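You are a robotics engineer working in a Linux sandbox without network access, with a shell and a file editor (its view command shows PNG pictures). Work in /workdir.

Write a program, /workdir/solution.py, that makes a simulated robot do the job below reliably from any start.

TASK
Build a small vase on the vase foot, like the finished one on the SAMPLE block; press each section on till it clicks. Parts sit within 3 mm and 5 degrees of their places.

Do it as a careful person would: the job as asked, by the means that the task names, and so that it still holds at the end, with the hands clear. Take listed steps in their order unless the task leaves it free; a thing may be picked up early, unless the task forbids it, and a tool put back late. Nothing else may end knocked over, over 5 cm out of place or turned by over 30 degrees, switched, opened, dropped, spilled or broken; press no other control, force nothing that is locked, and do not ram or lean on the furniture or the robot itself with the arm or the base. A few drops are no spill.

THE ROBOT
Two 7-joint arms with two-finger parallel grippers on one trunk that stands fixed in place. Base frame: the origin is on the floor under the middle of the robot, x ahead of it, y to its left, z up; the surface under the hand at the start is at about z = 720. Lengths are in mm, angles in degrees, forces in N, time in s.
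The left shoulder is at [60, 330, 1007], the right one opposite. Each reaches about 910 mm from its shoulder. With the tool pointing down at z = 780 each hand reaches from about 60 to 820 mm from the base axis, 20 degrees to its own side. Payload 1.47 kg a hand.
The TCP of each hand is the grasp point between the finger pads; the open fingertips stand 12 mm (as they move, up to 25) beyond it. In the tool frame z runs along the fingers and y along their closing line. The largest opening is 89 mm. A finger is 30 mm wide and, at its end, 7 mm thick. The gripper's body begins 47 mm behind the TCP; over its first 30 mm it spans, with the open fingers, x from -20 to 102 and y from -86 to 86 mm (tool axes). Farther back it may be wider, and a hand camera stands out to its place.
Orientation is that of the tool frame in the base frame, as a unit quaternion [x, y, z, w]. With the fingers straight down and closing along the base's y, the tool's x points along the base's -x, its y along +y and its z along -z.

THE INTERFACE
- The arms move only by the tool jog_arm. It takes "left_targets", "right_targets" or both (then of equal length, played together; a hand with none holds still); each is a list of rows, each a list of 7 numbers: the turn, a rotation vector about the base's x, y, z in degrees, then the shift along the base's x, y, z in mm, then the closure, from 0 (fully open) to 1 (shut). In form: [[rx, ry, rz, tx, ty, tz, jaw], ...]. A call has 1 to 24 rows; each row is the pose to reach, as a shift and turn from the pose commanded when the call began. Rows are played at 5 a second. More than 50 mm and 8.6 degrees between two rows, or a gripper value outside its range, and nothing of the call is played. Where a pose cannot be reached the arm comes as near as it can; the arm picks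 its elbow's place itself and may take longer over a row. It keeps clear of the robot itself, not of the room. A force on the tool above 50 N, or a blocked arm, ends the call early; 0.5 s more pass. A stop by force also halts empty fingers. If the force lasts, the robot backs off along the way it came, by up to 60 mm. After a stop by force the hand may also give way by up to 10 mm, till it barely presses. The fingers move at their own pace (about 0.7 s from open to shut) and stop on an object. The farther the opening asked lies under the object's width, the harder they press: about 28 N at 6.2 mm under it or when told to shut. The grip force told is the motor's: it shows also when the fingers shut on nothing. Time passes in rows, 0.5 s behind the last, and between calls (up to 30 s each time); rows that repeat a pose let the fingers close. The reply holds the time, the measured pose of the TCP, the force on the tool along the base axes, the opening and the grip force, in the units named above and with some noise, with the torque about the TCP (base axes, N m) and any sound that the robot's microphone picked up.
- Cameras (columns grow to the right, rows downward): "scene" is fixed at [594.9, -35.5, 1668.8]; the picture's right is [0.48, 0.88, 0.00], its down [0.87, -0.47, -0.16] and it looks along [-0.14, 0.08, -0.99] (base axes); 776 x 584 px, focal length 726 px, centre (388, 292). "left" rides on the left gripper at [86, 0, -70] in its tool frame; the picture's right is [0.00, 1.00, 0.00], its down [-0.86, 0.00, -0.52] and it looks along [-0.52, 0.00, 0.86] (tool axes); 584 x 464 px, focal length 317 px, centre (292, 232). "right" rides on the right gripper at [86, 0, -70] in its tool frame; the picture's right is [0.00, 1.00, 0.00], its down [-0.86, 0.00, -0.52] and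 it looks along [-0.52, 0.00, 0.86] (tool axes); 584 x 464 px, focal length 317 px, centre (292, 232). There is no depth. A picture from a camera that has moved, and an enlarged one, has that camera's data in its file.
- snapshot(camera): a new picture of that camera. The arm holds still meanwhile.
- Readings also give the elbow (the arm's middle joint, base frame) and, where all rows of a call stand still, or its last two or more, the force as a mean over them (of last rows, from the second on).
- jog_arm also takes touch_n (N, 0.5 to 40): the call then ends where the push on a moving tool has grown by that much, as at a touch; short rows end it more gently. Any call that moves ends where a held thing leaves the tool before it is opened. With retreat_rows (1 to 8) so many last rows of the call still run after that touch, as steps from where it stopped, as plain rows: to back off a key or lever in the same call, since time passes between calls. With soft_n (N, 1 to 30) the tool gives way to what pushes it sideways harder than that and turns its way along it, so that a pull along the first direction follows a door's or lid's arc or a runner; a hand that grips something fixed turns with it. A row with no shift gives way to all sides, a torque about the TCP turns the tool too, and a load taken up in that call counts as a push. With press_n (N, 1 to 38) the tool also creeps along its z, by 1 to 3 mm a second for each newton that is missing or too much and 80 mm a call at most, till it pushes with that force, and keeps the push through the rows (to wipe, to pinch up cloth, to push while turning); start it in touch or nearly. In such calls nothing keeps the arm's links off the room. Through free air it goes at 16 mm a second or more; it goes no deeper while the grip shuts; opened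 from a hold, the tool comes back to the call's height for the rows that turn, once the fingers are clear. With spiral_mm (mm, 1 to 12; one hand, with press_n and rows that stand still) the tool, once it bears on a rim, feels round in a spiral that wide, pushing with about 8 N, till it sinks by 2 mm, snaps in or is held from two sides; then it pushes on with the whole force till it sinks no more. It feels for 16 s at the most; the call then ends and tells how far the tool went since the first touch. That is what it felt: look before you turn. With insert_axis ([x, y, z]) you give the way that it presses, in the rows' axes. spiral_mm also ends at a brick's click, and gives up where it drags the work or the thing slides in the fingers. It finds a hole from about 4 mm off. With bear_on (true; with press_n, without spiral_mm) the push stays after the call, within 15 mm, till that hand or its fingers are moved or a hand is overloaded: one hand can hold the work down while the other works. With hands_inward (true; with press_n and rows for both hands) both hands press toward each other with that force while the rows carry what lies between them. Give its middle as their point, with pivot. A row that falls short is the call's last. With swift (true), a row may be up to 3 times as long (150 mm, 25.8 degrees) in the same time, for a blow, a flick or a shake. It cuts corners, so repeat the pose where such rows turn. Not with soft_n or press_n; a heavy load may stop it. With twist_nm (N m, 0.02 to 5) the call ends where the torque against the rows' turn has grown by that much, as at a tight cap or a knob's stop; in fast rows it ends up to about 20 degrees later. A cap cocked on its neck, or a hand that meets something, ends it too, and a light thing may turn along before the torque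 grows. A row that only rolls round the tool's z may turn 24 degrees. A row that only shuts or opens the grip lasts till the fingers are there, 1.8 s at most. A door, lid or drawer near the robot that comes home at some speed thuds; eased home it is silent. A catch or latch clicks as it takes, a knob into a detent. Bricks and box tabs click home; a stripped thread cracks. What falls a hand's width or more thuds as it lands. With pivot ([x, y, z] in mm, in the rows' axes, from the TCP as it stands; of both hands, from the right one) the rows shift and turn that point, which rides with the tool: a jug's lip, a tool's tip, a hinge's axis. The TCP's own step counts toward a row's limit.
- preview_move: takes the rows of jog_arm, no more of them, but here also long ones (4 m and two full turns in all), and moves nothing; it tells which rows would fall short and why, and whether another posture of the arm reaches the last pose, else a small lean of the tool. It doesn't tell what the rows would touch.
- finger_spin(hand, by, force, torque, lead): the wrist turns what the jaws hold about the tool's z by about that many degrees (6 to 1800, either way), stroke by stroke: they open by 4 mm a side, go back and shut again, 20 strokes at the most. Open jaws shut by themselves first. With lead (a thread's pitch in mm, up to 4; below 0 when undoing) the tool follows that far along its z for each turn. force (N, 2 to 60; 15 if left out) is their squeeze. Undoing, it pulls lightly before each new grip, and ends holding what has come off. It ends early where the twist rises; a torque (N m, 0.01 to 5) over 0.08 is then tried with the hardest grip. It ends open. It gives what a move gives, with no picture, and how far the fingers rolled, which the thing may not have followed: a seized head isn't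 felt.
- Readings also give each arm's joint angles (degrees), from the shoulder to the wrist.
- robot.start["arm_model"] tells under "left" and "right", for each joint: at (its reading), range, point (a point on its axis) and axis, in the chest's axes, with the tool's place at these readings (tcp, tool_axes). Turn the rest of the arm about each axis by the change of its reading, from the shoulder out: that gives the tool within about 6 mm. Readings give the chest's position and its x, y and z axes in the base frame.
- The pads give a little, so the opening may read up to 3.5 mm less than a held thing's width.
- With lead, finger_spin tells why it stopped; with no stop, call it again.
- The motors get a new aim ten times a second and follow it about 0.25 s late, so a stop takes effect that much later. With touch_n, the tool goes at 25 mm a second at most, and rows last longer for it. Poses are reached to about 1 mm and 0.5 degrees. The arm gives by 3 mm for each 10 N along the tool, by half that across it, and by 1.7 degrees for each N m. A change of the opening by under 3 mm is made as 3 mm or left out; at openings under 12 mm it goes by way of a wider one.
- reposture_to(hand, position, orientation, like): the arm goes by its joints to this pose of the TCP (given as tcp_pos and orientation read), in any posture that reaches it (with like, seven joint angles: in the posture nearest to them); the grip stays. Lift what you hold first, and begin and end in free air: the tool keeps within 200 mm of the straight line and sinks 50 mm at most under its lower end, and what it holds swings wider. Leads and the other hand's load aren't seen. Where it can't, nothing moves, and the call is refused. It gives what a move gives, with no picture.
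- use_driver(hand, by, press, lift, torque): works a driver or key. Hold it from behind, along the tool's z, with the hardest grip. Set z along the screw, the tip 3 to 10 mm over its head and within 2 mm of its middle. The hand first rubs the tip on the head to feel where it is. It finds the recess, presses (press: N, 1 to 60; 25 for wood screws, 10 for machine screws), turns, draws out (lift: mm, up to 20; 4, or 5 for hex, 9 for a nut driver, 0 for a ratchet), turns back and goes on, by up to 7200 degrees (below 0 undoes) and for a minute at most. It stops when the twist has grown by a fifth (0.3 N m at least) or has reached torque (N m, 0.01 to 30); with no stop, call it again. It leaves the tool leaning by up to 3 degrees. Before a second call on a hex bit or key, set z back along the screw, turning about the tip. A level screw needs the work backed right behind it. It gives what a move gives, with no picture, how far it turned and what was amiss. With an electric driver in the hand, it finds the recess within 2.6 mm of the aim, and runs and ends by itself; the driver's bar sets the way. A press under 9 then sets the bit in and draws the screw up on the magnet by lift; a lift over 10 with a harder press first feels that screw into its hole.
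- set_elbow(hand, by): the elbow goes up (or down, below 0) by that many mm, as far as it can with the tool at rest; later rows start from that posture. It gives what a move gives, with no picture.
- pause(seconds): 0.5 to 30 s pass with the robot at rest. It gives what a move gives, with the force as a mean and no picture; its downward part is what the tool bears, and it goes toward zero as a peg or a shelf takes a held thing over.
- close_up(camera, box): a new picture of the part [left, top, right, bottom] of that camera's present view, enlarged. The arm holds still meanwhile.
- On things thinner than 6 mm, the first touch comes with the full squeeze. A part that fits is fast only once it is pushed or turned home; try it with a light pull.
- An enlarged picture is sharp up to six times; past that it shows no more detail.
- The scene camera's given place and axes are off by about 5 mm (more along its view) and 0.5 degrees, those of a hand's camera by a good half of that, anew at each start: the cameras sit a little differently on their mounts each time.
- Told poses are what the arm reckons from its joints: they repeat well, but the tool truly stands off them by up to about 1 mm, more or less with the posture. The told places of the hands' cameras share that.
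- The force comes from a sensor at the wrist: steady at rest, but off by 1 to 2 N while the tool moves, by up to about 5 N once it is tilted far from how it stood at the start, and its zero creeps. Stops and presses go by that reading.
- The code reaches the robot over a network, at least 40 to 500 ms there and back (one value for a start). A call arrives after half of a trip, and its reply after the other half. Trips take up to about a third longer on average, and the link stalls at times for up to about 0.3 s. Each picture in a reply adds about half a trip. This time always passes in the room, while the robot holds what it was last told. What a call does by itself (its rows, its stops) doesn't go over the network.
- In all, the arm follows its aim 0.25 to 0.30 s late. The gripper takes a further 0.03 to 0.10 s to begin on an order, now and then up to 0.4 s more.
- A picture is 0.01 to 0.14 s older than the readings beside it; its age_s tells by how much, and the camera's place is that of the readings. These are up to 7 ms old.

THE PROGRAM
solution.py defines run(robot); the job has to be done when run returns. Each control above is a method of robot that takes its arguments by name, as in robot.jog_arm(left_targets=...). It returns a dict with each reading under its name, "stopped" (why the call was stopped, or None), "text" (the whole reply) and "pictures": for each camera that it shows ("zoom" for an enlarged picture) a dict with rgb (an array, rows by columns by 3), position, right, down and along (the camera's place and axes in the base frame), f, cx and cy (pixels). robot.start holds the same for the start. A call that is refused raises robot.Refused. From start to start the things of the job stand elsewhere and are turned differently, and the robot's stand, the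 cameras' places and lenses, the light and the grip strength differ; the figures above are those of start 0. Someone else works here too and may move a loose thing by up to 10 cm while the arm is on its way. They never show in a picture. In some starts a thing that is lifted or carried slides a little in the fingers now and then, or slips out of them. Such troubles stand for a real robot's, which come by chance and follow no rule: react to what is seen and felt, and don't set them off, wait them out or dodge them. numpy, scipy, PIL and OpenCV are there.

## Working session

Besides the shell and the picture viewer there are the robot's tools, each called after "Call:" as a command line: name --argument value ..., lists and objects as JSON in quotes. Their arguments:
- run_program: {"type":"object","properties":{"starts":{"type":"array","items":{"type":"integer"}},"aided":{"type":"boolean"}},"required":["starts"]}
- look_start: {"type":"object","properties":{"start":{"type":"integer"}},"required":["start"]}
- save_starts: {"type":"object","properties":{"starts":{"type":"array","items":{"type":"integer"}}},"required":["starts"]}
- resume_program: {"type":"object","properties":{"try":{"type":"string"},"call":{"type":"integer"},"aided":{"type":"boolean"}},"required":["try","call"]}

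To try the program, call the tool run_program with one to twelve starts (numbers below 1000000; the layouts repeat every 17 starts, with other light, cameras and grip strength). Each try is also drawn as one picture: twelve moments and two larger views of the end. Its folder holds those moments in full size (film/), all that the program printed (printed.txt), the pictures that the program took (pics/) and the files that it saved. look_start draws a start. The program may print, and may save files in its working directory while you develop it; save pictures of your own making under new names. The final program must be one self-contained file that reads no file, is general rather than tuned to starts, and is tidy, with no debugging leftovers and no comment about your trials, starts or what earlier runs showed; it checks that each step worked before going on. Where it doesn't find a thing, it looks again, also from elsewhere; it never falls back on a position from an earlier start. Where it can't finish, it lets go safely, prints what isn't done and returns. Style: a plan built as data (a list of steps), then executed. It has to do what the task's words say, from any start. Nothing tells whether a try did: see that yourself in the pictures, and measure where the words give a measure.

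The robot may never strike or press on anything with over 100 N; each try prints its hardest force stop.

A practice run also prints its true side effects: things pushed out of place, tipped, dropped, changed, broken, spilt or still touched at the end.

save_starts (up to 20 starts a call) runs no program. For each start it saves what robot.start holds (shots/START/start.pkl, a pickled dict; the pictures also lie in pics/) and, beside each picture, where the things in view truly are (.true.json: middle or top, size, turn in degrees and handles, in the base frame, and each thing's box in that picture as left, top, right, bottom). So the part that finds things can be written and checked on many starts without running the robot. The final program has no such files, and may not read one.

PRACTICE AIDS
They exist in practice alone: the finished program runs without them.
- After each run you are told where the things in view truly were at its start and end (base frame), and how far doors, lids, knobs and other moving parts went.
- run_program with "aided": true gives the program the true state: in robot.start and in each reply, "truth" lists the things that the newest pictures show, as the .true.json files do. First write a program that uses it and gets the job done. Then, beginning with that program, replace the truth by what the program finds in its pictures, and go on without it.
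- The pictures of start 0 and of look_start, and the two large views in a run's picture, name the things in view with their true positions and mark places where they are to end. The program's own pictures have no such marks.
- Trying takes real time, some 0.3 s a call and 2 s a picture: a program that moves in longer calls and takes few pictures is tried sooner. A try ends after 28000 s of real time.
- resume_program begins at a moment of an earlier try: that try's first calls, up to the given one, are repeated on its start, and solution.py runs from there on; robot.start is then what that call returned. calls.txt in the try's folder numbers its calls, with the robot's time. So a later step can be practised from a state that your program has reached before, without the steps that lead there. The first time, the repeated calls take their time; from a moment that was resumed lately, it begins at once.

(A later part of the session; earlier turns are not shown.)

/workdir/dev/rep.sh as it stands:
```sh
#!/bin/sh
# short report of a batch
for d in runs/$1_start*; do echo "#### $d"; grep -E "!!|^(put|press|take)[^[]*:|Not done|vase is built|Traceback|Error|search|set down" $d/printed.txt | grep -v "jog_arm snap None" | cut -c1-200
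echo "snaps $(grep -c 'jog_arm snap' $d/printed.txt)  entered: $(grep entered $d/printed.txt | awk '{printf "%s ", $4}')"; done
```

Call:
run_program --starts '[34,35,36,37,38,39,40,41]'

```text
start 34: the program ran to its end; ended at 833 s after 407 calls; force stops 0; side effects: none; picture: runs/020_start34/film.png
truly, at the start (base frame, mm): vase foot middle [553.0, -65.0, 737.0], turned -129.0 degrees; lower belly cup middle [339.0, -127.0, 736.0], turned 4.0 degrees; belly ring middle [644.0, 28.0, 736.0], turned -171.0 degrees; shoulder ring middle [443.0, -190.0, 736.0], turned -16.0 degrees; neck cone middle [759.0, 55.0, 740.0], turned 25.0 degrees; neck collar middle [546.0, -196.0, 733.0], turned -120.0 degrees; neck bead middle [567.0, 176.0, 733.0], turned -70.0 degrees; throat tube middle [532.0, 6.0, 730.0], turned 103.0 degrees; fluted mouth middle [531.0, 85.0, 734.0], turned 49.0 degrees; small sample vase middle [679.0, -85.0, 857.0], turned -135.0 degrees; hammer middle [658.0, -276.0, 736.0], turned -127.0 degrees; sample block middle [679.0, -85.0, 734.0], turned -135.0 degrees
truly, at the end (base frame, mm): vase foot middle [554.0, -67.0, 737.0], turned -128.0 degrees; lower belly cup middle [554.0, -67.0, 762.0], turned 16.0 degrees; belly ring middle [554.0, -67.0, 785.0], turned 164.0 degrees; shoulder ring middle [554.0, -67.0, 809.0], turned -16.0 degrees; neck cone middle [554.0, -67.0, 837.0], turned -22.0 degrees; neck collar middle [554.0, -67.0, 863.0], turned -112.0 degrees; neck bead middle [529.0, 88.0, 743.0], turned -62.0 degrees; throat tube middle [532.0, 6.0, 730.0], turned 103.0 degrees; fluted mouth middle [531.0, 85.0, 734.0], turned 54.0 degrees
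truly, parts that move: vice screw bar turns from 0 (shut) to 200 (open) degrees: 0 at the start, 0 to 0 on the way, 0 at the end
eck bead 1.14 100.2
[793s c386] search left [ 670.58  437.66 1080.     10.     25.  ] {'fluted mouth': (([531.,  88., 734.]), (0.0)), 'throat tube': (([535.,   8., 731.]), (89.0)), 'neck bead': (([539.,   9., 732.]), (100.0))} True
[793s c386] choose inf None inf None
put on the neck bead: no hand can get a grip on the neck bead
[793s c386] ===== put on the neck bead 3
[802s c389]    stack 0.91
[802s c391]    found throat tube 1.07 89.44
[802s c391] survey {'fluted mouth': (([531.,  88., 734.]), (0.0)), 'throat tube': (([533.,   8., 731.]), (89.0)), 'neck bead': (([539.,   9., 732.]), (100.0))} [555.55 -65.05 720.  ]
[802s c391] choose inf None inf None
put on the neck bead: no hand can get a grip on the neck bead
[802s c391] ===== put on the neck bead 4
[802s c393]    stack 0.93
[802s c395]    found throat tube 1.07 89.44
[802s c395] survey {'fluted mouth': (([531.,  88., 734.]), (0.0)), 'throat tube': (([533.,   8., 731.]), (89.0)), 'neck bead': (([539.,   9., 732.]), (100.0))} [555.57 -65.04 720.  ]
[802s c395] choose inf None inf None
put on the neck bead: no hand can get a grip on the neck bead
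[802s c395] ===== put on the neck bead 5
[802s c397]    stack 0.93
[802s c399]    found throat tube 1.07 89.44
[802s c399] survey {'fluted mouth': (([531.,  88., 734.]), (0.0)), 'throat tube': (([533.,   8., 731.]), (89.0)), 'neck bead': (([539.,   9., 732.]), (100.0))} [555.56 -65.05 720.  ]
[802s c399] choose inf None inf None
put on the neck bead: no hand can get a grip on the neck bead
[802s c399] ===== put on the neck bead 6
[802s c401]    stack 0.93
[802s c403]    found throat tube 1.07 89.44
[802s c403] survey {'fluted mouth': (([531.,  88., 734.]), (0.0)), 'throat tube': (([533.,   8., 731.]), (89.0)), 'neck bead': (([539.,   9., 732.]), (100.0))} [555.57 -65.05 720.  ]
[802s c403] choose inf None inf None
put on the neck bead: no hand can get a grip on the neck bead
[802s c403] ===== put on the neck bead 7
[802s c405]    stack 0.93
[802s c407]    found throat tube 1.07 89.44
[802s c407] survey {'fluted mouth': (([531.,  88., 734.]), (0.0)), 'throat tube': (([533.,   8., 731.]), (89.0)), 'neck bead': (([539.,   9., 732.]), (100.0))} [555.57 -65.05 720.  ]
[802s c407] choose inf None inf None
put on the neck bead: no hand can get a grip on the neck bead
[802s c407] ===== take the hands clear 0
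Not done: put on the neck bead; press home the neck bead; put on the throat tube; press home the throat tube; put on the fluted mouth; press home the fluted mouth

start 35: the program ran to its end; ended at 950 s after 504 calls; force stops 0; side effects: none; picture: runs/020_start35/film.png
truly, at the start (base frame, mm): vase foot middle [412.0, 36.0, 737.0], turned -112.0 degrees; lower belly cup middle [290.0, 116.0, 736.0], turned -180.0 degrees; belly ring middle [366.0, 360.0, 736.0], turned 153.0 degrees; shoulder ring middle [297.0, 193.0, 736.0], turned -99.0 degrees; neck cone middle [252.0, 425.0, 740.0], turned -164.0 degrees; neck collar middle [449.0, 238.0, 733.0], turned -135.0 degrees; neck bead middle [367.0, 490.0, 733.0], turned -58.0 degrees; throat tube middle [243.0, 44.0, 730.0], turned -143.0 degrees; fluted mouth middle [439.0, 563.0, 734.0], turned -18.0 degrees; small sample vase middle [490.0, 320.0, 857.0], turned -90.0 degrees; spanner middle [570.0, 450.0, 725.0], turned -85.0 degrees; sample block middle [490.0, 320.0, 734.0], turned -90.0 degrees; hammer middle [610.0, 170.0, 736.0], turned -82.0 degrees; dot punch middle [714.0, 530.0, 789.0], turned -90.0 degrees; ring punch middle [714.0, 410.0, 790.0], turned -90.0 degrees; punch block middle [710.0, 470.0, 746.0], turned -90.0 degrees
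truly, at the end (base frame, mm): vase foot middle [412.0, 36.0, 737.0], turned -112.0 degrees; lower belly cup middle [412.0, 36.0, 762.0], turned 163.0 degrees; belly ring middle [412.0, 36.0, 785.0], turned 73.0 degrees; shoulder ring middle [412.0, 36.0, 809.0], turned -118.0 degrees; neck cone middle [412.0, 36.0, 837.0], turned -51.0 degrees; neck collar middle [412.0, 36.0, 863.0], turned 110.0 degrees; neck bead middle [412.0, 36.0, 880.0], turned -126.0 degrees; throat tube middle [412.0, 36.0, 901.0], turned -44.0 degrees; fluted mouth middle [412.0, 36.0, 922.0], turned -90.0 degrees
 -0.2 14.4] None 15.2
    !! c459 jog_arm snap None
[872s c459]   press [ 0.3  0.2 -1.4] [-0.4 -0.6 16.6] snap 15.2
[873s c460] eased [ 0.  -0.3 -1.2] [-0.4  1.1  0.7]
[876s c462] ===== put on the fluted mouth 0
[890s c467]    stack 0.86
[890s c469]    found fluted mouth 1.4 0.0
[890s c469] survey {'fluted mouth': (([440., 566., 734.]), (0.0))} [412.79  36.05 720.  ]
[890s c469] choose 1.1 ('left', ([440.45, 566.37, 754.88,  31.85,   0.  ])) inf None
[895s c471] sight fluted mouth [439.93 563.39 719.56] [-0.52 -2.98 -0.44] 0.62 [] #67
[897s c473] sight fluted mouth [439.45 563.24 719.11] [-0.53 -0.18 -0.89] 0.55 [] #68
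[897s c473] both [439.84 563.5  746.71] [-0.05  0.05  0.01] [0. 0. 1.] 0.61 0.54
[901s c475] down [-0.14 -0.6  -0.1 ] [-0.3 -0.4  0. ] None
[902s c476] grip 48.3 50.0 [-0.04 -0.5   0.2 ] [-0.3 -0.2  0.1] 27.5
[904s c477] yaw -39.8 [412.59  36.29 963.09 -39.8    0.43]
[912s c480] load [-0.24 -0.03  0.59] [0.04 0.01 0.  ] 0.4 [(0.46)] 48.3 #69
[912s c481] sight throat tube [412.94  36.26 719.57] [ 0.16  0.21 -0.43] 0.37 [] #70
[914s c483] load [ 0.19  0.01 -0.18] [ 0.01 -0.    0.  ] 0.45 [(0.45)] 48.3 #71
[914s c484] sight throat tube [413.37  35.41 720.87] [ 0.39 -0.8   0.87] 0.4 [] #72
[914s c484] both [412.75  35.86 915.41] [-0.08 -0.12 -0.01] [-0. -0.  1.] 0.34 0.44
[916s c485] over [-0.22  0.27 -0.16] [-0.3 -0.5 -0.3] [  5.9  -4.3  33.1 124.    3.2  56.7  -2.5]
[921s c486] entered 6.56 [ 0.38  0.17 -9.06] [0.1 0.2 1. ] True None
[921s c486] ===== press home the fluted mouth 0
[925s c490] sight fluted mouth [412.78  36.16 720.97] [-0.2  -0.05  0.97] 0.35 [] #73
[927s c492] sight fluted mouth [413.67  35.32 722.32] [ 0.99 -0.91  2.32] 0.34 [] #74
[927s c492] both [412.63  36.13 935.91] [-0.06 -0.    0.03] [-0.  0.  1.] 0.56 0.46
[933s c495] touch [ 0.07 -0.33  0.95] [0.1 0.1 0.7] True
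[933s c495]   press [0. 0. 0.] [0.1 0.1 0.7] None 41.2
[935s c496]   press [ 0.5 -0.5 -0.1] [-0.8  0.5  5.5] None 41.2
[936s c497]   press [ 0.2 -0.6 -0.7] [-0.7  0.6 11.4] None 41.6
[938s c498]   press [ 1.  -0.5 -0.6] [-0.9  0.8 15.2] None 38.9
[940s c499]   press [ 1.  -0.8 -0.7] [-1.4  1.4 18. ] None 38.9
    !! c500 jog_arm snap None
[941s c500]   press [ 0.8 -0.5 -1.8] [-0.8  1.  19.8] snap 39.1
[943s c501] eased [ 0.1  0.1 -1.1] [ 0.5 -0.4  2.5]
    !! c502 jog_arm None stopped in row 3 (left hand): the held thing left the tool; the commanded pose is now the measured one
[945s c503] ===== take the hands clear 0
The vase is built; every section clicked.

start 36: the program ran to its end; ended at 550 s after 351 calls; force stops 0; side effects: none; picture: runs/020_start36/film.png
truly, at the start (base frame, mm): vase foot middle [485.0, -61.0, 737.0], turned 30.0 degrees; lower belly cup middle [583.0, -160.0, 736.0], turned 98.0 degrees; belly ring middle [613.0, 96.0, 736.0], turned -83.0 degrees; shoulder ring middle [440.0, -169.0, 736.0], turned 152.0 degrees; neck cone middle [667.0, -53.0, 740.0], turned -171.0 degrees; neck collar middle [570.0, -280.0, 733.0], turned -34.0 degrees; neck bead middle [732.0, 97.0, 733.0], turned -103.0 degrees; throat tube middle [577.0, -24.0, 730.0], turned 88.0 degrees; fluted mouth middle [699.0, 44.0, 734.0], turned -132.0 degrees; small sample vase middle [750.0, -85.0, 857.0], turned -135.0 degrees; hammer middle [728.0, -276.0, 736.0], turned -127.0 degrees; sample block middle [750.0, -85.0, 734.0], turned -135.0 degrees
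truly, at the end (base frame, mm): vase foot middle [486.0, -61.0, 737.0], turned 30.0 degrees; lower belly cup middle [486.0, -61.0, 762.0], turned 112.0 degrees; belly ring middle [486.0, -61.0, 785.0], turned -28.0 degrees; shoulder ring middle [486.0, -61.0, 809.0], turned 162.0 degrees; neck cone middle [486.0, -61.0, 837.0], turned -163.0 degrees; neck collar middle [486.0, -61.0, 863.0], turned -9.0 degrees; neck bead middle [486.0, -61.0, 880.0], turned -155.0 degrees; throat tube middle [486.0, -61.0, 901.0], turned 32.0 degrees; fluted mouth middle [486.0, -61.0, 922.0], turned -150.0 degrees
.22  43.82 719.53] [-0.21 -0.03 -0.47] 0.61 [] #58
[490s c313] both [699.32  43.78 746.74] [-0.05 -0.05  0.01] [0. 0. 1.] 0.66 0.6
[494s c315] down [ 0.28 -0.35  0.35] [ 0.2 -0.3  0. ] None
[496s c316] grip 47.9 50.0 [ 0.28 -0.35  0.55] [ 0.  -0.4 -0.2] 27.6
[497s c317] yaw -42.52 [485.2  -59.96 963.26 -42.52  12.36]
[501s c319] load [0.07 0.14 0.03] [ 0.03 -0.01  0.01] 0.5 [(0.55)] 47.9 #59
[501s c320] sight throat tube [486.11 -61.36 719.83] [-0.04 -0.6  -0.17] 0.47 [] #60
[503s c322] load [-0.14  0.03  0.1 ] [-0. -0. -0.] 0.5 [(0.5)] 47.9 #61
[503s c323] sight throat tube [486.01 -61.62 720.29] [-0.07 -0.24  0.29] 0.33 [] #62
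[503s c323] both [485.92 -61.61 916.03] [-0.11 -0.13 -0.  ] [-0. -0.  1.] 0.42 0.38
[506s c324] over [ 0.32 -0.19 -0.29] [-0.1 -0.3 -0.7] [ -9.8  20.5  58.2 108.2 -24.   48.9  16.6]
[508s c325] entered 0.6 [ 0.72 -0.29 -3.09] [0.2 0.  1. ] True None
[510s c326] entered 1.3 [ 0.82 -0.19 -3.79] [ 0.3 -0.1 -0.1] True None
[513s c329] load [-0.49  0.14 -0.37] [ 0.03 -0.01  0.01] 0.34 [(0.55)] 47.9 #63
[513s c330] sight throat tube [486.24 -61.   719.47] [ 0.17  0.38 -0.53] 0.46 [] #64
[515s c332] load [-0.17  0.01  0.01] [ 0. -0.  0.] 0.51 [(0.51)] 47.9 #65
[515s c333] sight throat tube [486.44 -60.99 720.28] [0.2  0.05 0.28] 0.32 [] #66
[515s c333] both [486.33 -60.94 915.93] [0.07 0.08 0.  ] [-0. -0.  1.] 0.5 0.36
[518s c334] over [ 0.02  0.33 -0.04] [ 0.1 -0.5 -0.5] [-12.4  19.5  60.1 110.5 -24.2  45.8  16.3]
[522s c335] entered 7.04 [-0.28 -0.07 -9.54] [-0.1  0.   1.2] True None
[522s c335] ===== press home the fluted mouth 0
[527s c339] sight fluted mouth [486.22 -60.75 720.95] [-0.02  0.29  0.95] 0.39 [] #67
[529s c341] sight fluted mouth [487.11 -61.68 722.21] [ 0.96 -1.    2.21] 0.37 [] #68
[529s c341] both [486.14 -60.69 935.73] [-0.01  0.03  0.02] [-0.  0.  1.] 0.56 0.48
[535s c344] touch [ 0.06 -0.51  0.92] [-0.2  0.   0.6] True
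[535s c344]   press [0. 0. 0.] [-0.2  0.   0.6] None 40.8
[536s c345]   press [ 0.  -0.3 -0.2] [-0.4  0.3  4.6] None 40.8
[538s c346]   press [ 0.  -0.5 -0.5] [-0.5  0.6 10.3] None 41.1
[539s c347]   press [ 0.3 -1.1 -0.7] [-0.8  0.9 14.5] None 42.2
    !! c348 jog_arm snap None
[541s c348]   press [ 1.2  0.1 -2.2] [-0.9  1.5 16.6] snap 39.1
    !! c349 jog_arm None stopped in row 5 (left hand): the held thing left the tool; the commanded pose is now the measured one
[543s c349] eased [-0.3  0.2 -1.5] [ 0.  -0.7  2.5]
[545s c350] ===== take the hands clear 0
The vase is built; every section clicked.

start 37: the program ran to its end; ended at 691 s after 393 calls; force stops 0; side effects: none; picture: runs/020_start37/film.png
truly, at the start (base frame, mm): vase foot middle [335.0, 202.0, 737.0], turned 174.0 degrees; lower belly cup middle [343.0, 101.0, 736.0], turned -47.0 degrees; belly ring middle [324.0, 584.0, 736.0], turned 140.0 degrees; shoulder ring middle [434.0, 189.0, 736.0], turned 170.0 degrees; neck cone middle [314.0, 297.0, 740.0], turned -105.0 degrees; neck collar middle [393.0, 416.0, 733.0], turned -98.0 degrees; neck bead middle [344.0, 505.0, 733.0], turned -21.0 degrees; throat tube middle [420.0, 272.0, 730.0], turned 46.0 degrees; fluted mouth middle [301.0, 387.0, 734.0], turned -40.0 degrees; small sample vase middle [490.0, 370.0, 857.0], turned -90.0 degrees; sample block middle [490.0, 370.0, 734.0], turned -90.0 degrees; spanner middle [570.0, 500.0, 725.0], turned -85.0 degrees; hammer middle [610.0, 220.0, 736.0], turned -82.0 degrees; ring punch middle [714.0, 460.0, 790.0], turned -90.0 degrees; dot punch middle [714.0, 580.0, 789.0], turned -90.0 degrees; punch block middle [710.0, 520.0, 746.0], turned -90.0 degrees
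truly, at the end (base frame, mm): vase foot middle [337.0, 203.0, 737.0], turned 174.0 degrees; belly ring middle [337.0, 203.0, 785.0], turned 72.0 degrees; shoulder ring middle [337.0, 203.0, 809.0], turned -165.0 degrees; neck cone middle [337.0, 203.0, 837.0], turned -109.0 degrees; neck collar middle [337.0, 203.0, 862.0], turned 136.0 degrees; neck bead middle [337.0, 203.0, 880.0], turned -74.0 degrees; throat tube middle [337.0, 203.0, 900.0], turned 170.0 degrees; fluted mouth middle [337.0, 203.0, 922.0], turned -92.0 degrees
 fluted mouth [299.99 386.58 719.05] [ 0.32 -0.54 -0.95] 0.56 [] #61
[628s c355] sight fluted mouth [303.62 387.8  719.3 ] [ 3.03  0.83 -0.7 ] 0.03 [] #62
put on the fluted mouth: the fluted mouth is not where it seemed to be
[628s c355] ===== put on the fluted mouth 1
[631s c358]    stack 0.89
[631s c361]    found fluted mouth 1.36 0.0
[631s c361] survey {'fluted mouth': (([356., 439., 734.]), (0.0))} [336.2  202.22 720.  ]
[631s c361] choose 1.34 ('left', ([357.27, 439.2 , 754.71,  20.17, -12.  ])) inf None
[639s c363] sight fluted mouth [355.52 437.65 718.77] [-0.21 -0.98 -1.23] 0.57 [] #63
[641s c365] sight fluted mouth [355.82 437.97 719.31] [-0.25 -0.11 -0.69] 0.52 [] #64
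[641s c365] both [355.64 437.9  746.12] [-0.03  0.08  0.  ] [0. 0. 1.] 0.57 0.52
[645s c367] down [ 0.32 -0.07 -0.13] [-0.1 -0.1 -0.2] None
[647s c368] grip 48.8 50.0 [ 0.32 -0.07  0.07] [ 0.  -0.1 -0.2] 28.1
[648s c369] yaw -24.83 [337.95 201.43 962.78 -24.83 -12.11]
[653s c371] load [ 0.1   0.21 -0.21] [-0.02 -0.01  0.  ] 0.42 [(0.45)] 48.8 #65
[653s c372] sight throat tube [336.32 202.6  719.47] [ 0.11  0.38 -0.53] 0.39 [] #66
[655s c374] load [-0.39 -0.    0.45] [ 0.02  0.   -0.  ] 0.41 [(0.41), (0.41)] 48.8 #67
[655s c375] sight throat tube [336.52 202.61 719.7 ] [ 0.08  0.07 -0.3 ] 0.46 [] #68
[655s c375] both [336.46 202.68 915.54] [ 0.03  0.04 -0.01] [0. 0. 1.] 0.51 0.49
[658s c376] over [ 0.08  0.06 -0.39] [-0.3  0.1 -0.7] [-19.3 -27.5  39.2 137.9  14.8  76.9 -15.1]
[663s c377] entered 7.4 [ 0.08 -0.24 -9.89] [0. 0. 1.] True None
[663s c377] ===== press home the fluted mouth 0
[668s c381] sight fluted mouth [336.44 202.45 720.1 ] [-0.   -0.09  0.1 ] 0.36 [] #69
[669s c383] sight fluted mouth [336.4  202.55 720.23] [0.   0.07 0.23] 0.37 [] #70
[669s c383] both [336.25 202.8  935.21] [-0.03  0.07  0.04] [-0.  0.  1.] 0.43 0.44
[676s c386] touch [-0.05  0.1   0.95] [-0.2  0.1  0.9] True
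[676s c386]   press [0. 0. 0.] [-0.2  0.1  0.9] None 40.5
[677s c387]   press [ 0.2  0.1 -0.2] [-0.5 -0.1  5.9] None 40.5
[679s c388]   press [ 1.  -0.6 -0.3] [-2.2  0.4 12.9] None 41.2
[680s c389]   press [ 0.9 -0.8 -0.5] [-2.4  0.9 16.4] None 41.6
    !! c390 jog_arm snap None
[683s c390]   press [ 0.7 -0.9 -1.1] [-3.2 -0.7 18.9] snap 38.9
    !! c391 jog_arm None stopped in row 5 (left hand): the held thing left the tool; the commanded pose is now the measured one
[684s c391] eased [ 0.1  0.  -1.1] [0. 0. 0.]
[686s c392] ===== take the hands clear 0
The vase is built; every section clicked.

start 38: the program ran to its end; ended at 872 s after 447 calls; force stops 0; side effects: none; picture: runs/020_start38/film.png
truly, at the start (base frame, mm): vase foot middle [757.0, -33.0, 737.0], turned 9.0 degrees; lower belly cup middle [492.0, -58.0, 736.0], turned -94.0 degrees; belly ring middle [678.0, 86.0, 736.0], turned -113.0 degrees; shoulder ring middle [482.0, -200.0, 736.0], turned 47.0 degrees; neck cone middle [561.0, 9.0, 740.0], turned 38.0 degrees; neck collar middle [467.0, -333.0, 733.0], turned -33.0 degrees; neck bead middle [638.0, -74.0, 733.0], turned -166.0 degrees; throat tube middle [542.0, -144.0, 730.0], turned 96.0 degrees; fluted mouth middle [586.0, -193.0, 734.0], turned -58.0 degrees; small sample vase middle [714.0, -191.0, 857.0], turned -135.0 degrees; sample block middle [714.0, -191.0, 734.0], turned -135.0 degrees; hammer middle [693.0, -382.0, 736.0], turned -127.0 degrees; spanner middle [863.0, -155.0, 725.0], turned -130.0 degrees; marker pen middle [792.0, -467.0, 729.0], turned -120.0 degrees; ring punch middle [936.0, -285.0, 790.0], turned -135.0 degrees; punch block middle [976.0, -240.0, 746.0], turned -135.0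 degrees
truly, at the end (base frame, mm): vase foot middle [756.0, -31.0, 737.0], turned 5.0 degrees; lower belly cup middle [756.0, -31.0, 761.0], turned -177.0 degrees; belly ring middle [756.0, -31.0, 785.0], turned -127.0 degrees; shoulder ring middle [756.0, -31.0, 809.0], turned 123.0 degrees; neck cone middle [756.0, -31.0, 837.0], turned 67.0 degrees; neck collar middle [756.0, -31.0, 862.0], turned 23.0 degrees; neck bead middle [756.0, -31.0, 880.0], turned -120.0 degrees; throat tube middle [756.0, -31.0, 900.0], turned -158.0 degrees; fluted mouth middle [756.0, -31.0, 922.0], turned -16.0 degrees
 [0. 0. 0.] [-0.2 -0.3  1.1] None 41.2
[768s c400]   press [-0.1  0.  -0.3] [-0.1 -0.4  4.6] None 41.2
[770s c401]   press [ 0.5  0.2 -0.4] [-0.7 -0.8  7.4] None 41.5
[772s c402]   press [ 0.5  0.2 -0.3] [-0.4 -0.8 10.3] None 42.0
[773s c403]   press [ 0.6  0.2 -0.5] [-0.5 -1.1 13.1] None 42.0
[776s c404]   press [-0.1 -1.9 -7.9] [ 0.4 -2.3  8.6] None 42.4
[778s c405]   press [  0.1  -0.3 -10.1] [ 0.3 -1.9  9.6] None 39.6
[780s c406] eased [ 0.2 -1.7 -6. ] [-0.3 -1.5  4.8]
press home the fluted mouth: the fluted mouth did not click
[782s c407] ===== press home the fluted mouth 1
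[790s c411]    stack 0.86
[790s c411] survey {} [756.8  -30.22 720.  ]
[799s c414] sight fluted mouth [756.28 -29.81 722.24] [-0.51  0.41  2.24] 0.37 [] #73
[802s c416] sight fluted mouth [756.42 -30.64 722.09] [ 0.09 -0.8   2.09] 0.4 [] #74
[802s c416] both [756.31 -30.63 936.76] [ 0.01 -0.33 -0.01] [-0.  0.  1.] 0.23 0.6
[810s c419] touch [ 0.77 -0.51 -0.72] [-0.2 -0.4  1.3] True
[810s c419]   press [0. 0. 0.] [-0.2 -0.4  1.3] None 41.2
[811s c420]   press [ 0.3  0.3 -0.2] [-0.6 -0.3  4.8] None 41.2
[813s c421]   press [ 0.1  0.2 -0.4] [-0.6 -0.5  7.7] None 41.2
[815s c422]   press [-0.2  0.4 -0.5] [-0.3 -0.8 10.3] None 41.5
[817s c423]   press [ 0.9 -2.2 -3.9] [-0.3 -3.1 10.9] None 42.0
[819s c424]   press [-0.1  0.3 -9. ] [ 0.4 -2.3  9.6] None 42.8
[822s c425] eased [ 0.2 -0.5 -4.1] [-0.3 -1.9  5.7]
press home the fluted mouth: the fluted mouth did not click
[824s c426] ===== press home the fluted mouth 2
[831s c430]    stack 0.93
[831s c430] survey {} [756.18 -29.4  720.  ]
[841s c433] sight fluted mouth [755.82 -29.21 721.79] [-0.36  0.18  1.79] 0.35 [] #75
[843s c435] sight fluted mouth [755.93 -29.42 721.28] [ 0.07 -0.17  1.28] 0.41 [] #76
[843s c435] both [755.93 -29.36 936.34] [ 0.04 -0.08 -0.01] [0. 0. 1.] 0.58 0.61
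[851s c438] touch [-0.35 -0.28 -0.4 ] [-0.2 -0.2  1. ] True
[851s c438]   press [0. 0. 0.] [-0.2 -0.2  1. ] None 40.8
[853s c439]   press [ 0.4  0.1 -0.2] [-0.4 -0.2  4.7] None 40.8
[854s c440]   press [ 0.   0.  -0.4] [-0.2 -0.3  7.3] None 40.8
[856s c441]   press [ 0.5  0.  -0.6] [-0.7 -0.4 10.1] None 40.8
[858s c442]   press [ 0.8  0.  -0.8] [-1.1 -0.7 13.9] None 41.2
[859s c443]   press [ 0.8  0.2 -1. ] [-0.8 -1.2 15.7] None 41.5
    !! c444 jog_arm snap None
[861s c444]   press [ 0.6 -0.6 -1.9] [-0.8 -1.  17. ] snap 41.5
[863s c445] eased [ 0.  -0.1 -1.3] [ 0.1 -0.3  2.5]
[866s c446] ===== take the hands clear 0
The vase is built; every section clicked.

start 39: the program ran to its end; ended at 999 s after 586 calls; force stops 0; side effects: none; picture: runs/020_start39/film.png
truly, at the start (base frame, mm): vase foot middle [524.0, -66.0, 737.0], turned -9.0 degrees; lower belly cup middle [429.0, -19.0, 736.0], turned 154.0 degrees; belly ring middle [591.0, 114.0, 736.0], turned -34.0 degrees; shoulder ring middle [452.0, -182.0, 736.0], turned 52.0 degrees; neck cone middle [716.0, 323.0, 740.0], turned 52.0 degrees; neck collar middle [598.0, 29.0, 733.0], turned 58.0 degrees; neck bead middle [484.0, 189.0, 733.0], turned -151.0 degrees; throat tube middle [404.0, -93.0, 730.0], turned -158.0 degrees; fluted mouth middle [501.0, 67.0, 734.0], turned 109.0 degrees; small sample vase middle [679.0, -14.0, 857.0], turned -135.0 degrees; hammer middle [658.0, -205.0, 736.0], turned -127.0 degrees; sample block middle [679.0, -14.0, 734.0], turned -135.0 degrees
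truly, at the end (base frame, mm): vase foot middle [526.0, -69.0, 737.0], turned -11.0 degrees; lower belly cup middle [526.0, -69.0, 762.0], turned -175.0 degrees; belly ring middle [526.0, -69.0, 785.0], turned -54.0 degrees; shoulder ring middle [526.0, -69.0, 809.0], turned 64.0 degrees; neck cone middle [526.0, -69.0, 837.0], turned 15.0 degrees; neck collar middle [526.0, -69.0, 863.0], turned 153.0 degrees; neck bead middle [526.0, -69.0, 880.0], turned -173.0 degrees; throat tube middle [526.0, -69.0, 901.0], turned -115.0 degrees; fluted mouth middle [526.0, -69.0, 922.0], turned -98.0 degrees
0.14] [ 0.8  0.  -0.1] None
[932s c546] grip 49.2 50.0 [ 0.08 -0.23  0.26] [ 1.1  0.1 -0.1] 28.3
[934s c547] yaw -40.55 [526.2  -68.85 963.14 -40.55  -0.28]
[937s c549] load [-1.44 -0.2   1.14] [ 0. -0.  0.] 0.38 [(0.52)] 49.2 #120
[937s c550] sight throat tube [526.22 -69.34 719.21] [ 0.19 -0.58 -0.79] 0.25 [] #121
[939s c552] load [-0.04 -0.01  0.03] [ 0. -0.  0.] 0.52 [(0.51)] 49.2 #122
[939s c553] sight throat tube [526.51 -69.38 719.46] [ 0.09  0.   -0.54] 0.37 [] #123
[939s c553] both [526.42 -69.13 915.2 ] [ 0.08  0.04 -0.03] [-0.    0.01  1.  ] 0.48 0.46
[942s c554] over [ 0.15 -0.17 -0.21] [ 1.1 -0.2 -0.5] [ 23.6  31.   23.4  79.4 -12.7  71.8   7. ]
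[945s c555] entered 2.81 [ 0.15 -0.27 -5.31] [0.2 0.1 0.7] True None
[948s c556] entered 2.82 [ 0.35 -0.47 -5.31] [0.1 0.  1. ] True None
[951s c559] load [-0.68  0.1  -0.15] [ 0.03 -0.    0.  ] 0.31 [(0.51)] 49.2 #124
[951s c560] sight throat tube [525.99 -68.89 719.03] [-0.43  0.49 -0.97] 0.25 [] #125
[954s c562] load [-0.03 -0.05 -0.02] [0. 0. 0.] 0.52 [(0.52)] 49.2 #126
[954s c563] sight throat tube [526.58 -69.21 720.34] [ 0.35 -0.28  0.34] 0.35 [] #127
[954s c563] both [526.28 -68.79 915.62] [0.01 0.04 0.01] [-0.    0.01  1.  ] 0.51 0.45
[956s c564] over [-0.11  0.   -0.21] [ 1.2 -0.1 -0.5] [ 23.   29.2  23.3  82.4 -12.   68.9   6.8]
[960s c565] entered 3.11 [ 0.39 -0.4  -5.61] [-0.1  0.4  0.8] True None
[963s c566] entered 4.21 [ 0.29  0.4  -6.71] [ 0.2 -0.1 -0.1] True None
[963s c566] ===== press home the fluted mouth 0
[968s c570] sight fluted mouth [525.83 -68.08 719.29] [-0.4   0.85 -0.71] 0.3 [] #128
[970s c572] sight fluted mouth [526.47 -69.5  720.06] [ 0.55 -1.38  0.06] 0.3 [] #129
[970s c572] both [525.23 -68.03 933.27] [-0.16 -0.18  0.01] [-0.01  0.02  1.  ] 0.36 0.43
[976s c575] touch [-0.13 -1.07  3.18] [-0.1 -0.1  1. ] True
[976s c575]   press [0. 0. 0.] [-0.1 -0.1  1. ] None 40.8
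[978s c576]   press [ 0.3  0.2 -0.1] [-0.2 -0.1  3.7] None 40.8
[979s c577]   press [ 0.6 -0.7 -0.4] [-0.4  0.6  8.7] None 41.3
[981s c578]   press [ 0.7 -0.8 -0.6] [-0.7  0.4 12.1] None 41.5
[982s c579]   press [ 0.5 -0.6 -0.7] [-0.5  0.5 14.3] None 42.0
    !! c580 jog_arm snap None
[985s c580]   press [ 0.1  0.1 -2.2] [-1.7  1.2 17.6] snap 41.5
[987s c581] eased [ 0.1  0.2 -0.9] [ 0.2 -0.2  2.4]
    !! c582 jog_arm None stopped in row 3 (left hand): the held thing left the tool; the commanded pose is now the measured one
[989s c583] ===== take the hands clear 0
The vase is built; every section clicked.

start 40: the program ran to its end; ended at 594 s after 333 calls; force stops 0; side effects: none; picture: runs/020_start40/film.png
truly, at the start (base frame, mm): vase foot middle [353.0, -83.0, 737.0], turned 153.0 degrees; lower belly cup middle [465.0, -168.0, 736.0], turned 175.0 degrees; belly ring middle [645.0, 16.0, 736.0], turned -139.0 degrees; shoulder ring middle [515.0, -247.0, 736.0], turned -31.0 degrees; neck cone middle [724.0, 96.0, 740.0], turned 9.0 degrees; neck collar middle [430.0, -279.0, 733.0], turned -180.0 degrees; neck bead middle [589.0, -146.0, 733.0], turned -64.0 degrees; throat tube middle [374.0, -207.0, 730.0], turned -157.0 degrees; fluted mouth middle [742.0, -39.0, 734.0], turned 73.0 degrees; small sample vase middle [679.0, -155.0, 857.0], turned -135.0 degrees; sample block middle [679.0, -155.0, 734.0], turned -135.0 degrees; hammer middle [658.0, -346.0, 736.0], turned -127.0 degrees
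truly, at the end (base frame, mm): vase foot middle [405.0, -162.0, 737.0], turned 145.0 degrees; lower belly cup middle [405.0, -162.0, 761.0], turned -174.0 degrees; belly ring middle [405.0, -162.0, 785.0], turned -165.0 degrees; shoulder ring middle [405.0, -162.0, 809.0], turned -50.0 degrees; neck cone middle [405.0, -162.0, 837.0], turned -26.0 degrees; neck collar middle [405.0, -162.0, 862.0], turned 169.0 degrees; neck bead middle [405.0, -162.0, 880.0], turned -16.0 degrees; throat tube middle [374.0, -207.0, 730.0], turned -157.0 degrees; fluted mouth middle [742.0, -39.0, 734.0], turned 73.0 degrees

[562s c313]    found fluted mouth 1.55 0.0
[562s c313]    found throat tube 0.93 89.44
[562s c313] survey {'fluted mouth': (([740., -40., 734.]), (0.0)), 'throat tube': (([ 375., -207.,  731.]), (89.0))} [ 404.45 -162.77  720.  ]
[562s c313] choose inf None inf None
put on the throat tube: no hand can get a grip on the throat tube
[562s c313] ===== put on the throat tube 3
[562s c315]    stack 0.73
[562s c317]    found fluted mouth 1.49 0.0
[562s c317]    found throat tube 0.93 89.44
[562s c317] survey {'fluted mouth': (([740., -40., 733.]), (0.0)), 'throat tube': (([ 374., -207.,  731.]), (89.0))} [ 404.59 -162.68  720.  ]
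[562s c317] choose inf None inf None
put on the throat tube: no hand can get a grip on the throat tube
[562s c317] ===== put on the throat tube 4
[562s c319]    stack 0.74
[562s c321]    found fluted mouth 1.49 0.0
[562s c321]    found throat tube 0.94 89.44
[562s c321] survey {'fluted mouth': (([740., -40., 733.]), (0.0)), 'throat tube': (([ 374., -207.,  731.]), (89.0))} [ 404.51 -162.71  720.  ]
[562s c321] choose inf None inf None
put on the throat tube: no hand can get a grip on the throat tube
[562s c321] ===== put on the throat tube 5
[562s c323]    stack 0.73
[562s c325]    found fluted mouth 1.49 0.0
[562s c325]    found throat tube 0.93 89.44
[562s c325] survey {'fluted mouth': (([740., -40., 733.]), (0.0)), 'throat tube': (([ 375., -207.,  731.]), (89.0))} [ 404.47 -162.75  720.  ]
[562s c325] choose inf None inf None
put on the throat tube: no hand can get a grip on the throat tube
[562s c325] ===== put on the throat tube 6
[562s c327]    stack 0.73
[562s c329]    found fluted mouth 1.49 0.0
[562s c329]    found throat tube 0.95 89.44
[562s c329] survey {'fluted mouth': (([740., -40., 733.]), (0.0)), 'throat tube': (([ 374., -207.,  731.]), (89.0))} [ 404.59 -162.69  720.  ]
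[562s c329] choose inf None inf None
put on the throat tube: no hand can get a grip on the throat tube
[562s c329] ===== put on the throat tube 7
[562s c331]    stack 0.74
[562s c333]    found fluted mouth 1.49 0.0
[562s c333]    found throat tube 0.94 89.44
[562s c333] survey {'fluted mouth': (([740., -40., 733.]), (0.0)), 'throat tube': (([ 374., -207.,  731.]), (89.0))} [ 404.5  -162.71  720.  ]
[562s c333] choose inf None inf None
put on the throat tube: no hand can get a grip on the throat tube
[562s c333] ===== take the hands clear 0
Not done: put on the throat tube; press home the throat tube; put on the fluted mouth; press home the fluted mouth

start 41: the program ran to its end; ended at 736 s after 360 calls; force stops 0; side effects: none; picture: runs/020_start41/film.png
truly, at the start (base frame, mm): vase foot middle [568.0, -88.0, 737.0], turned -39.0 degrees; lower belly cup middle [483.0, -32.0, 736.0], turned -119.0 degrees; belly ring middle [638.0, -16.0, 736.0], turned 128.0 degrees; shoulder ring middle [596.0, -209.0, 736.0], turned -46.0 degrees; neck cone middle [663.0, 112.0, 740.0], turned -8.0 degrees; neck collar middle [551.0, 77.0, 733.0], turned -117.0 degrees; neck bead middle [750.0, 92.0, 733.0], turned -29.0 degrees; throat tube middle [642.0, -105.0, 730.0], turned 131.0 degrees; fluted mouth middle [757.0, 258.0, 734.0], turned 177.0 degrees; small sample vase middle [785.0, -49.0, 857.0], turned -135.0 degrees; hammer middle [764.0, -240.0, 736.0], turned -127.0 degrees; sample block middle [785.0, -49.0, 734.0], turned -135.0 degrees
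truly, at the end (base frame, mm): vase foot middle [569.0, -88.0, 737.0], turned -38.0 degrees; lower belly cup middle [569.0, -88.0, 762.0], turned -116.0 degrees; belly ring middle [569.0, -88.0, 785.0], turned 165.0 degrees; shoulder ring middle [569.0, -88.0, 809.0], turned -3.0 degrees; neck cone middle [569.0, -88.0, 837.0], turned -27.0 degrees; neck collar middle [569.0, -88.0, 863.0], turned -133.0 degrees; neck bead middle [569.0, -88.0, 880.0], turned -21.0 degrees; throat tube middle [569.0, -88.0, 901.0], turned -82.0 degrees; fluted mouth middle [569.0, -88.0, 922.0], turned 143.0 degrees
0.1 -0.3  5.5] None 15.7
[644s c315]   press [ 0.   0.3 -0.4] [ 0.1 -0.6 11.5] None 15.7
[646s c316]   press [-0.1  0.6 -0.7] [ 0.  -0.5 14.6] None 15.7
    !! c317 jog_arm snap None
[647s c317]   press [ 0.4  0.3 -1.6] [-0.9 -0.7 16.5] snap 15.7
[649s c318] eased [ 0.   0.4 -1.4] [0.5 0.4 0.8]
[653s c320] ===== put on the fluted mouth 0
[666s c325]    stack 0.93
[666s c326]    found fluted mouth 1.59 0.0
[666s c326] survey {'fluted mouth': (([756., 259., 734.]), (0.0))} [569.54 -88.12 720.  ]
[666s c326] choose 1.34 ('left', ([754.79, 258.71, 754.71,  -5.86,  12.  ])) inf None
[673s c328] sight fluted mouth [756.63 258.42 720.29] [ 0.21 -0.11  0.29] 0.65 [] #59
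[675s c330] sight fluted mouth [756.25 258.8  719.27] [-0.36  0.38 -0.73] 0.6 [] #60
[675s c330] both [756.66 258.75 747.07] [ 0.03  0.17 -0.  ] [0. 0. 1.] 0.58 0.6
[680s c332] down [ 0.27 -0.02 -0.38] [ 0.  -0.6  0.2] None
[682s c333] grip 49.3 50.0 [ 0.37 -0.02 -0.08] [-0.1 -0.5  0.2] 27.8
[684s c334] yaw -39.37 [568.53 -87.35 962.63 -39.37  12.31]
[689s c336] load [-0.34 -0.09  0.19] [0.01 0.   0.  ] 0.49 [(0.5)] 49.3 #61
[689s c337] sight throat tube [569.38 -88.08 720.67] [-0.16  0.05  0.67] 0.41 [] #62
[692s c339] load [ 0.   -0.03  0.07] [-0.01 -0.   -0.  ] 0.48 [(0.48)] 49.3 #63
[692s c340] sight throat tube [569.46 -88.28 720.64] [ 0.09 -0.23  0.64] 0.33 [] #64
[692s c340] both [569.25 -88.11 916.14] [-0.02 -0.09 -0.02] [-0.  0.  1.] 0.49 0.4
[695s c341] over [ 0.45  0.19 -0.1 ] [ 0.1 -0.4 -0.2] [  2.8  38.8  51.5  82.8 -35.3  61.6  19.7]
[700s c342] entered 7.2 [ 0.35 -0.01 -9.7 ] [-0.2  0.   1.2] True None
[700s c342] ===== press home the fluted mouth 0
[706s c346] sight fluted mouth [569.94 -87.76 720.6 ] [0.58 0.29 0.6 ] 0.39 [] #65
[708s c348] sight fluted mouth [569.73 -88.33 720.42] [-0.13 -0.58  0.42] 0.31 [] #66
[708s c348] both [569.59 -88.03 935.27] [-0.19 -0.22  0.  ] [0. 0. 1.] 0.38 0.44
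[716s c351] touch [-0.03 -0.31  0.88] [-0.1 -0.2  1. ] True
[716s c351]   press [0. 0. 0.] [-0.1 -0.2  1. ] None 40.9
[717s c352]   press [ 0.1 -0.3 -0.2] [-0.2  0.2  4. ] None 40.9
[719s c353]   press [-0.3 -0.4 -0.4] [0.1 0.2 8.3] None 41.3
[721s c354]   press [ 0.5 -0.5 -0.7] [-0.9  0.3 11.9] None 41.6
[722s c355]   press [ 0.4 -0.5 -0.8] [-0.9  0.3 14.1] None 41.6
    !! c356 jog_arm snap None
[724s c356]   press [-2.3 -2.9 -4.2] [-2.1 -2.1 11.8] snap 38.1
[727s c357] eased [-0.4 -0.7 -2.1] [-0.9 -0.5  2.9]
[729s c358] ===== take the hands clear 0
The vase is built; every section clicked.
```

```bash
cd /workdir; dev/rep.sh 020
```

```text
#### runs/020_start34
put on the lower belly cup: the lower belly cup is not where it seemed to be
    !! c240 jog_arm None stopped in row 7 (left hand): the held thing left the tool; the commanded pose is now the measured one
put on the neck bead: the left hand stopped short: stopped in row 7 (left hand): the held thing left the tool; the commanded pose is now the measured one
[453s c259] search right [ 621.91  -67.98 1080.     25.     25.  ] {'fluted mouth': (([531.,  88., 734.]), (0.0)), 'throat tube': (([534.,   8., 731.]), (89.0))} True
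[479s c267] search left [ 621.91   67.98 1080.    -25.     25.  ] {'fluted mouth': (([531.,  88., 734.]), (0.0)), 'throat tube': (([534.,   7., 731.]), (89.0))} True
[498s c274] search right [ 356.98  -33.02 1080.     45.     25.  ] {'fluted mouth': (([531.,  88., 734.]), (0.0)), 'throat tube': (([532.,   8., 731.]), (89.0))} True
[516s c280] search left [ 356.98   33.02 1080.    -45.     25.  ] {'fluted mouth': (([531.,  88., 734.]), (0.0)), 'throat tube': (([534.,   7., 731.]), (89.0))} True
[533s c288] search right [ 478.4  -293.39 1080.      5.     25.  ] {'fluted mouth': (([531.,  88., 734.]), (0.0)), 'throat tube': (([533.,   6., 731.]), (89.0))} True
[557s c294] search left [ 478.4   293.39 1080.     -5.     25.  ] {'fluted mouth': (([531.,  88., 734.]), (0.0)), 'throat tube': (([534.,   7., 731.]), (89.0))} True
[573s c301] search right [ 670.58 -437.66 1080.    -10.     25.  ] {'fluted mouth': (([531.,  88., 734.]), (0.0)), 'throat tube': (([534.,   7., 731.]), (89.0))} True
[593s c307] search left [ 670.58  437.66 1080.     10.     25.  ] {'fluted mouth': (([531.,  88., 734.]), (0.0)), 'throat tube': (([534.,   9., 731.]), (89.0))} True
[604s c314] search right [ 404.04 -570.9  1080.    -35.     25.  ] {'fluted mouth': (([531.,  88., 734.]), (0.0)), 'throat tube': (([534.,   9., 731.]), (89.0))} True
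[621s c318] search left [ 404.04  570.9  1080.     35.     25.  ] {'fluted mouth': (([531.,  88., 734.]), (0.0)), 'throat tube': (([534.,   9., 731.]), (89.0))} True
put on the neck bead: the neck bead is nowhere to be seen
[652s c334] search right [ 621.91  -67.98 1080.     25.     25.  ] {'fluted mouth': (([531.,  88., 734.]), (0.0)), 'throat tube': (([534.,   8., 731.]), (89.0))} True
[678s c342] search left [ 621.91   67.98 1080.    -25.     25.  ] {'fluted mouth': (([531.,  88., 734.]), (0.0)), 'throat tube': (([534.,   7., 731.]), (89.0))} True
[700s c350] search right [ 356.98  -33.02 1080.     45.     25.  ] {'fluted mouth': (([531.,  88., 734.]), (0.0)), 'throat tube': (([532.,   8., 731.]), (89.0))} True
[720s c358] search left [ 356.98   33.02 1080.    -45.     25.  ] {'fluted mouth': (([531.,  88., 734.]), (0.0)), 'throat tube': (([534.,   7., 731.]), (89.0))} True
[738s c367] search right [ 478.4  -293.39 1080.      5.     25.  ] {'fluted mouth': (([531.,  88., 734.]), (0.0)), 'throat tube': (([534.,   5., 731.]), (89.0))} True
[761s c373] search left [ 478.4   293.39 1080.     -5.     25.  ] {'fluted mouth': (([531.,  88., 734.]), (0.0)), 'throat tube': (([535.,   8., 731.]), (89.0))} True
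[776s c380] search right [ 670.58 -437.66 1080.    -10.     25.  ] {'fluted mouth': (([531.,  88., 734.]), (0.0)), 'throat tube': (([535.,   8., 731.]), (89.0))} True
[793s c386] search left [ 670.58  437.66 1080.     10.     25.  ] {'fluted mouth': (([531.,  88., 734.]), (0.0)), 'throat tube': (([535.,   8., 731.]), (89.0)), 'neck bead': (([539.,   9., 732.]), (10
put on the neck bead: no hand can get a grip on the neck bead
put on the neck bead: no hand can get a grip on the neck bead
put on the neck bead: no hand can get a grip on the neck bead
put on the neck bead: no hand can get a grip on the neck bead
put on the neck bead: no hand can get a grip on the neck bead
put on the neck bead: no hand can get a grip on the neck bead
Not done: put on the neck bead; press home the neck bead; put on the throat tube; press home the throat tube; put on the fluted mouth; press home the fluted mouth
snaps 5  entered: 6.57 7.1 6.17 4.94 4.58 
#### runs/020_start35
    !! c215 jog_arm None stopped in row 7 (right hand): the held thing left the tool; the commanded pose is now the measured one
put on the neck collar: the right hand stopped short: stopped in row 7 (right hand): the held thing left the tool; the commanded pose is now the measured one
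[362s c234] search left [ 356.98   33.02 1080.    -45.     25.  ] {'fluted mouth': (([440., 567., 734.]), (0.0)), 'neck bead': (([367., 492., 733.]), (0.0)), 'throat tube': (([244.,  44., 731.]), (89.
[381s c246] search right [ 356.98  -33.02 1080.     45.     25.  ] {'fluted mouth': (([440., 567., 734.]), (0.0)), 'neck bead': (([367., 492., 733.]), (0.0)), 'throat tube': (([244.,  43., 731.]), (89
[419s c256] search left [ 621.91   67.98 1080.    -25.     25.  ] {'fluted mouth': (([954., 329., 736.]), (62.0)), 'neck bead': (([367., 492., 733.]), (0.0)), 'throat tube': (([245.,  43., 731.]), (89
[457s c263] search right [ 621.91  -67.98 1080.     25.     25.  ] {'fluted mouth': (([871.,  82., 736.]), (62.0)), 'neck bead': (([367., 492., 733.]), (0.0)), 'throat tube': (([245.,  43., 731.]), (8
put on the neck collar: the neck collar is not where it seemed to be
[500s c280] search left [ 356.98   33.02 1080.    -45.     25.  ] {'fluted mouth': (([440., 567., 734.]), (0.0)), 'neck bead': (([367., 492., 733.]), (0.0)), 'throat tube': (([244.,  44., 731.]), (89.
[518s c291] search right [ 356.98  -33.02 1080.     45.     25.  ] {'fluted mouth': (([440., 567., 734.]), (0.0)), 'neck bead': (([367., 492., 733.]), (0.0)), 'throat tube': (([244.,  42., 731.]), (89
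[554s c300] search left [ 621.91   67.98 1080.    -25.     25.  ] {'fluted mouth': (([955., 330., 736.]), (62.0)), 'neck bead': (([367., 492., 733.]), (0.0)), 'throat tube': (([245.,  43., 731.]), (89
[589s c308] search right [ 621.91  -67.98 1080.     25.     25.  ] {'fluted mouth': (([872.,  81., 736.]), (62.0)), 'neck bead': (([367., 492., 733.]), (0.0)), 'throat tube': (([245.,  43., 731.]), (8
[610s c314] search left [ 478.4   293.39 1080.     -5.     25.  ] {'fluted mouth': (([440., 563., 734.]), (0.0)), 'neck bead': (([367., 490., 733.]), (0.0)), 'throat tube': (([245.,  43., 731.]), (89.
[620s c320] search right [ 478.4  -293.39 1080.      5.     25.  ] {'fluted mouth': (([440., 563., 734.]), (0.0)), 'neck bead': (([367., 490., 733.]), (0.0)), 'throat tube': (([245.,  43., 731.]), (89
[649s c330] set down 4.07 [514.74 149.21 749.45 -21.68  -5.  ]
put on the throat tube: the throat tube is not where it seemed to be
[810s c425] set down 3.55 [300.53 132.96 746.75   2.57   0.  ]
    !! c502 jog_arm None stopped in row 3 (left hand): the held thing left the tool; the commanded pose is now the measured one
The vase is built; every section clicked.
snaps 8  entered: 6.3 6.22 6.19 5.55 6.47 5.68 7.14 6.56 
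#### runs/020_start36
    !! c349 jog_arm None stopped in row 5 (left hand): the held thing left the tool; the commanded pose is now the measured one
The vase is built; every section clicked.
snaps 8  entered: 6.89 6.49 6.53 5.71 5.74 6.3 6.79 0.6 1.3 7.04 
#### runs/020_start37
    !! c239 jog_arm snap, pop None
[485s c289] set down 8.24 [338.07 523.91 748.85 126.4    0.  ]
put on the throat tube: the left hand has no clear way
[498s c290] set down 8.24 [338.07 523.91 748.85 126.4    0.  ]
put on the throat tube: the left hand has no clear way
[511s c291] set down 8.24 [338.07 523.91 748.85 126.4    0.  ]
    !! c292 jog_arm None stopped in row 22 (left hand): the held thing left the tool; the commanded pose is now the measured one
put on the throat tube: the left hand stopped short: stopped in row 22 (left hand): the held thing left the tool; the commanded pose is now the measured one
[549s c310] set down 7.73 [327.97 562.29 749.22 132.33   0.  ]
put on the fluted mouth: the fluted mouth is not where it seemed to be
    !! c391 jog_arm None stopped in row 5 (left hand): the held thing left the tool; the commanded pose is now the measured one
The vase is built; every section clicked.
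snaps 9  entered: 7.0 6.49 6.16 5.7 6.17 6.34 7.35 7.4 
#### runs/020_start38
[506s c273] set down 3.49 [ 527.64 -100.4   746.59  -48.85    0.  ]
[553s c293] set down 3.49 [495.38 -61.44 749.16 -44.19   0.  ]
put on the throat tube: the throat tube did not come to rest on the vase
[612s c321] set down 2.63 [523.42 -53.3  747.56  30.87  -3.  ]
press home the fluted mouth: the fluted mouth did not click
press home the fluted mouth: the fluted mouth did not click
The vase is built; every section clicked.
snaps 8  entered: 6.2 6.74 5.79 6.33 4.51 4.77 7.59 0.62 0.62 7.36 6.45 
#### runs/020_start39
put on the neck cone: the fingers did not close on the neck cone
put on the neck cone: the neck cone is not where it seemed to be
put on the neck collar: the vase is not where it seemed to be
[468s c290] set down 3.12 [602.21 182.78 766.95  44.68  13.  ]
put on the fluted mouth: the vase is not where it seemed to be
[702s c424] set down 0.97 [518.29  81.64 755.92 -13.46   1.  ]
put on the fluted mouth: the fluted mouth did not come to rest on the vase
[802s c482] set down 1.69 [517.88  81.97 755.66  46.53   7.  ]
put on the fluted mouth: the vase is not where it seemed to be
[886s c527] set down 1.46 [517.97  81.62 754.95  46.53   6.  ]
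    !! c582 jog_arm None stopped in row 3 (left hand): the held thing left the tool; the commanded pose is now the measured one
The vase is built; every section clicked.
snaps 8  entered: 6.12 6.24 6.89 7.33 -0.42 -0.42 -0.4 -0.4 -0.32 -0.22 -0.64 -0.64 -0.53 -0.53 0.44 0.54 6.94 6.02 6.21 1.11 2.01 1.5 1.61 1.98 2.38 8.58 2.46 2.66 1.44 2.65 2.81 2.82 3.11 4.21 
#### runs/020_start40
put on the lower belly cup: the vase is not where it seemed to be
[102s c57] set down 0.62 [536.91 -15.44 766.68 -20.94   0.  ]
put on the neck bead: the vase is not where it seemed to be
[478s c263] set down 2.88 [585.93 -19.64 766.46  11.22  13.  ]
put on the throat tube: no hand can get a grip on the throat tube
put on the throat tube: no hand can get a grip on the throat tube
put on the throat tube: no hand can get a grip on the throat tube
put on the throat tube: no hand can get a grip on the throat tube
put on the throat tube: no hand can get a grip on the throat tube
put on the throat tube: no hand can get a grip on the throat tube
put on the throat tube: no hand can get a grip on the throat tube
put on the throat tube: no hand can get a grip on the throat tube
Not done: put on the throat tube; press home the throat tube; put on the fluted mouth; press home the fluted mouth
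snaps 6  entered: 7.26 5.86 5.96 5.91 5.75 6.4 
#### runs/020_start41
[504s c278] set down 3.34 [557.09  70.62 749.35  23.66   0.  ]
put on the throat tube: the right hand has no clear way
[514s c279] set down 3.34 [557.09  70.62 749.35  23.66   0.  ]
put on the throat tube: the right hand has no clear way
[524s c280] set down 3.34 [557.09  70.62 749.35  23.66   0.  ]
put on the throat tube: the right hand has no clear way
[536s c281] set down 3.34 [557.09  70.62 749.35  23.66   0.  ]
put on the throat tube: the right hand has no clear way
[547s c282] set down 3.34 [557.09  70.62 749.35  23.66   0.  ]
put on the throat tube: the right hand has no clear way
[559s c283] set down 3.34 [557.09  70.62 749.35  23.66   0.  ]
put on the throat tube: the right hand has no clear way
[571s c284] set down 3.34 [557.09  70.62 749.35  23.66   0.  ]
The vase is built; every section clicked.
snaps 8  entered: 6.85 6.49 6.3 5.94 6.2 6.59 6.7 7.2 
```

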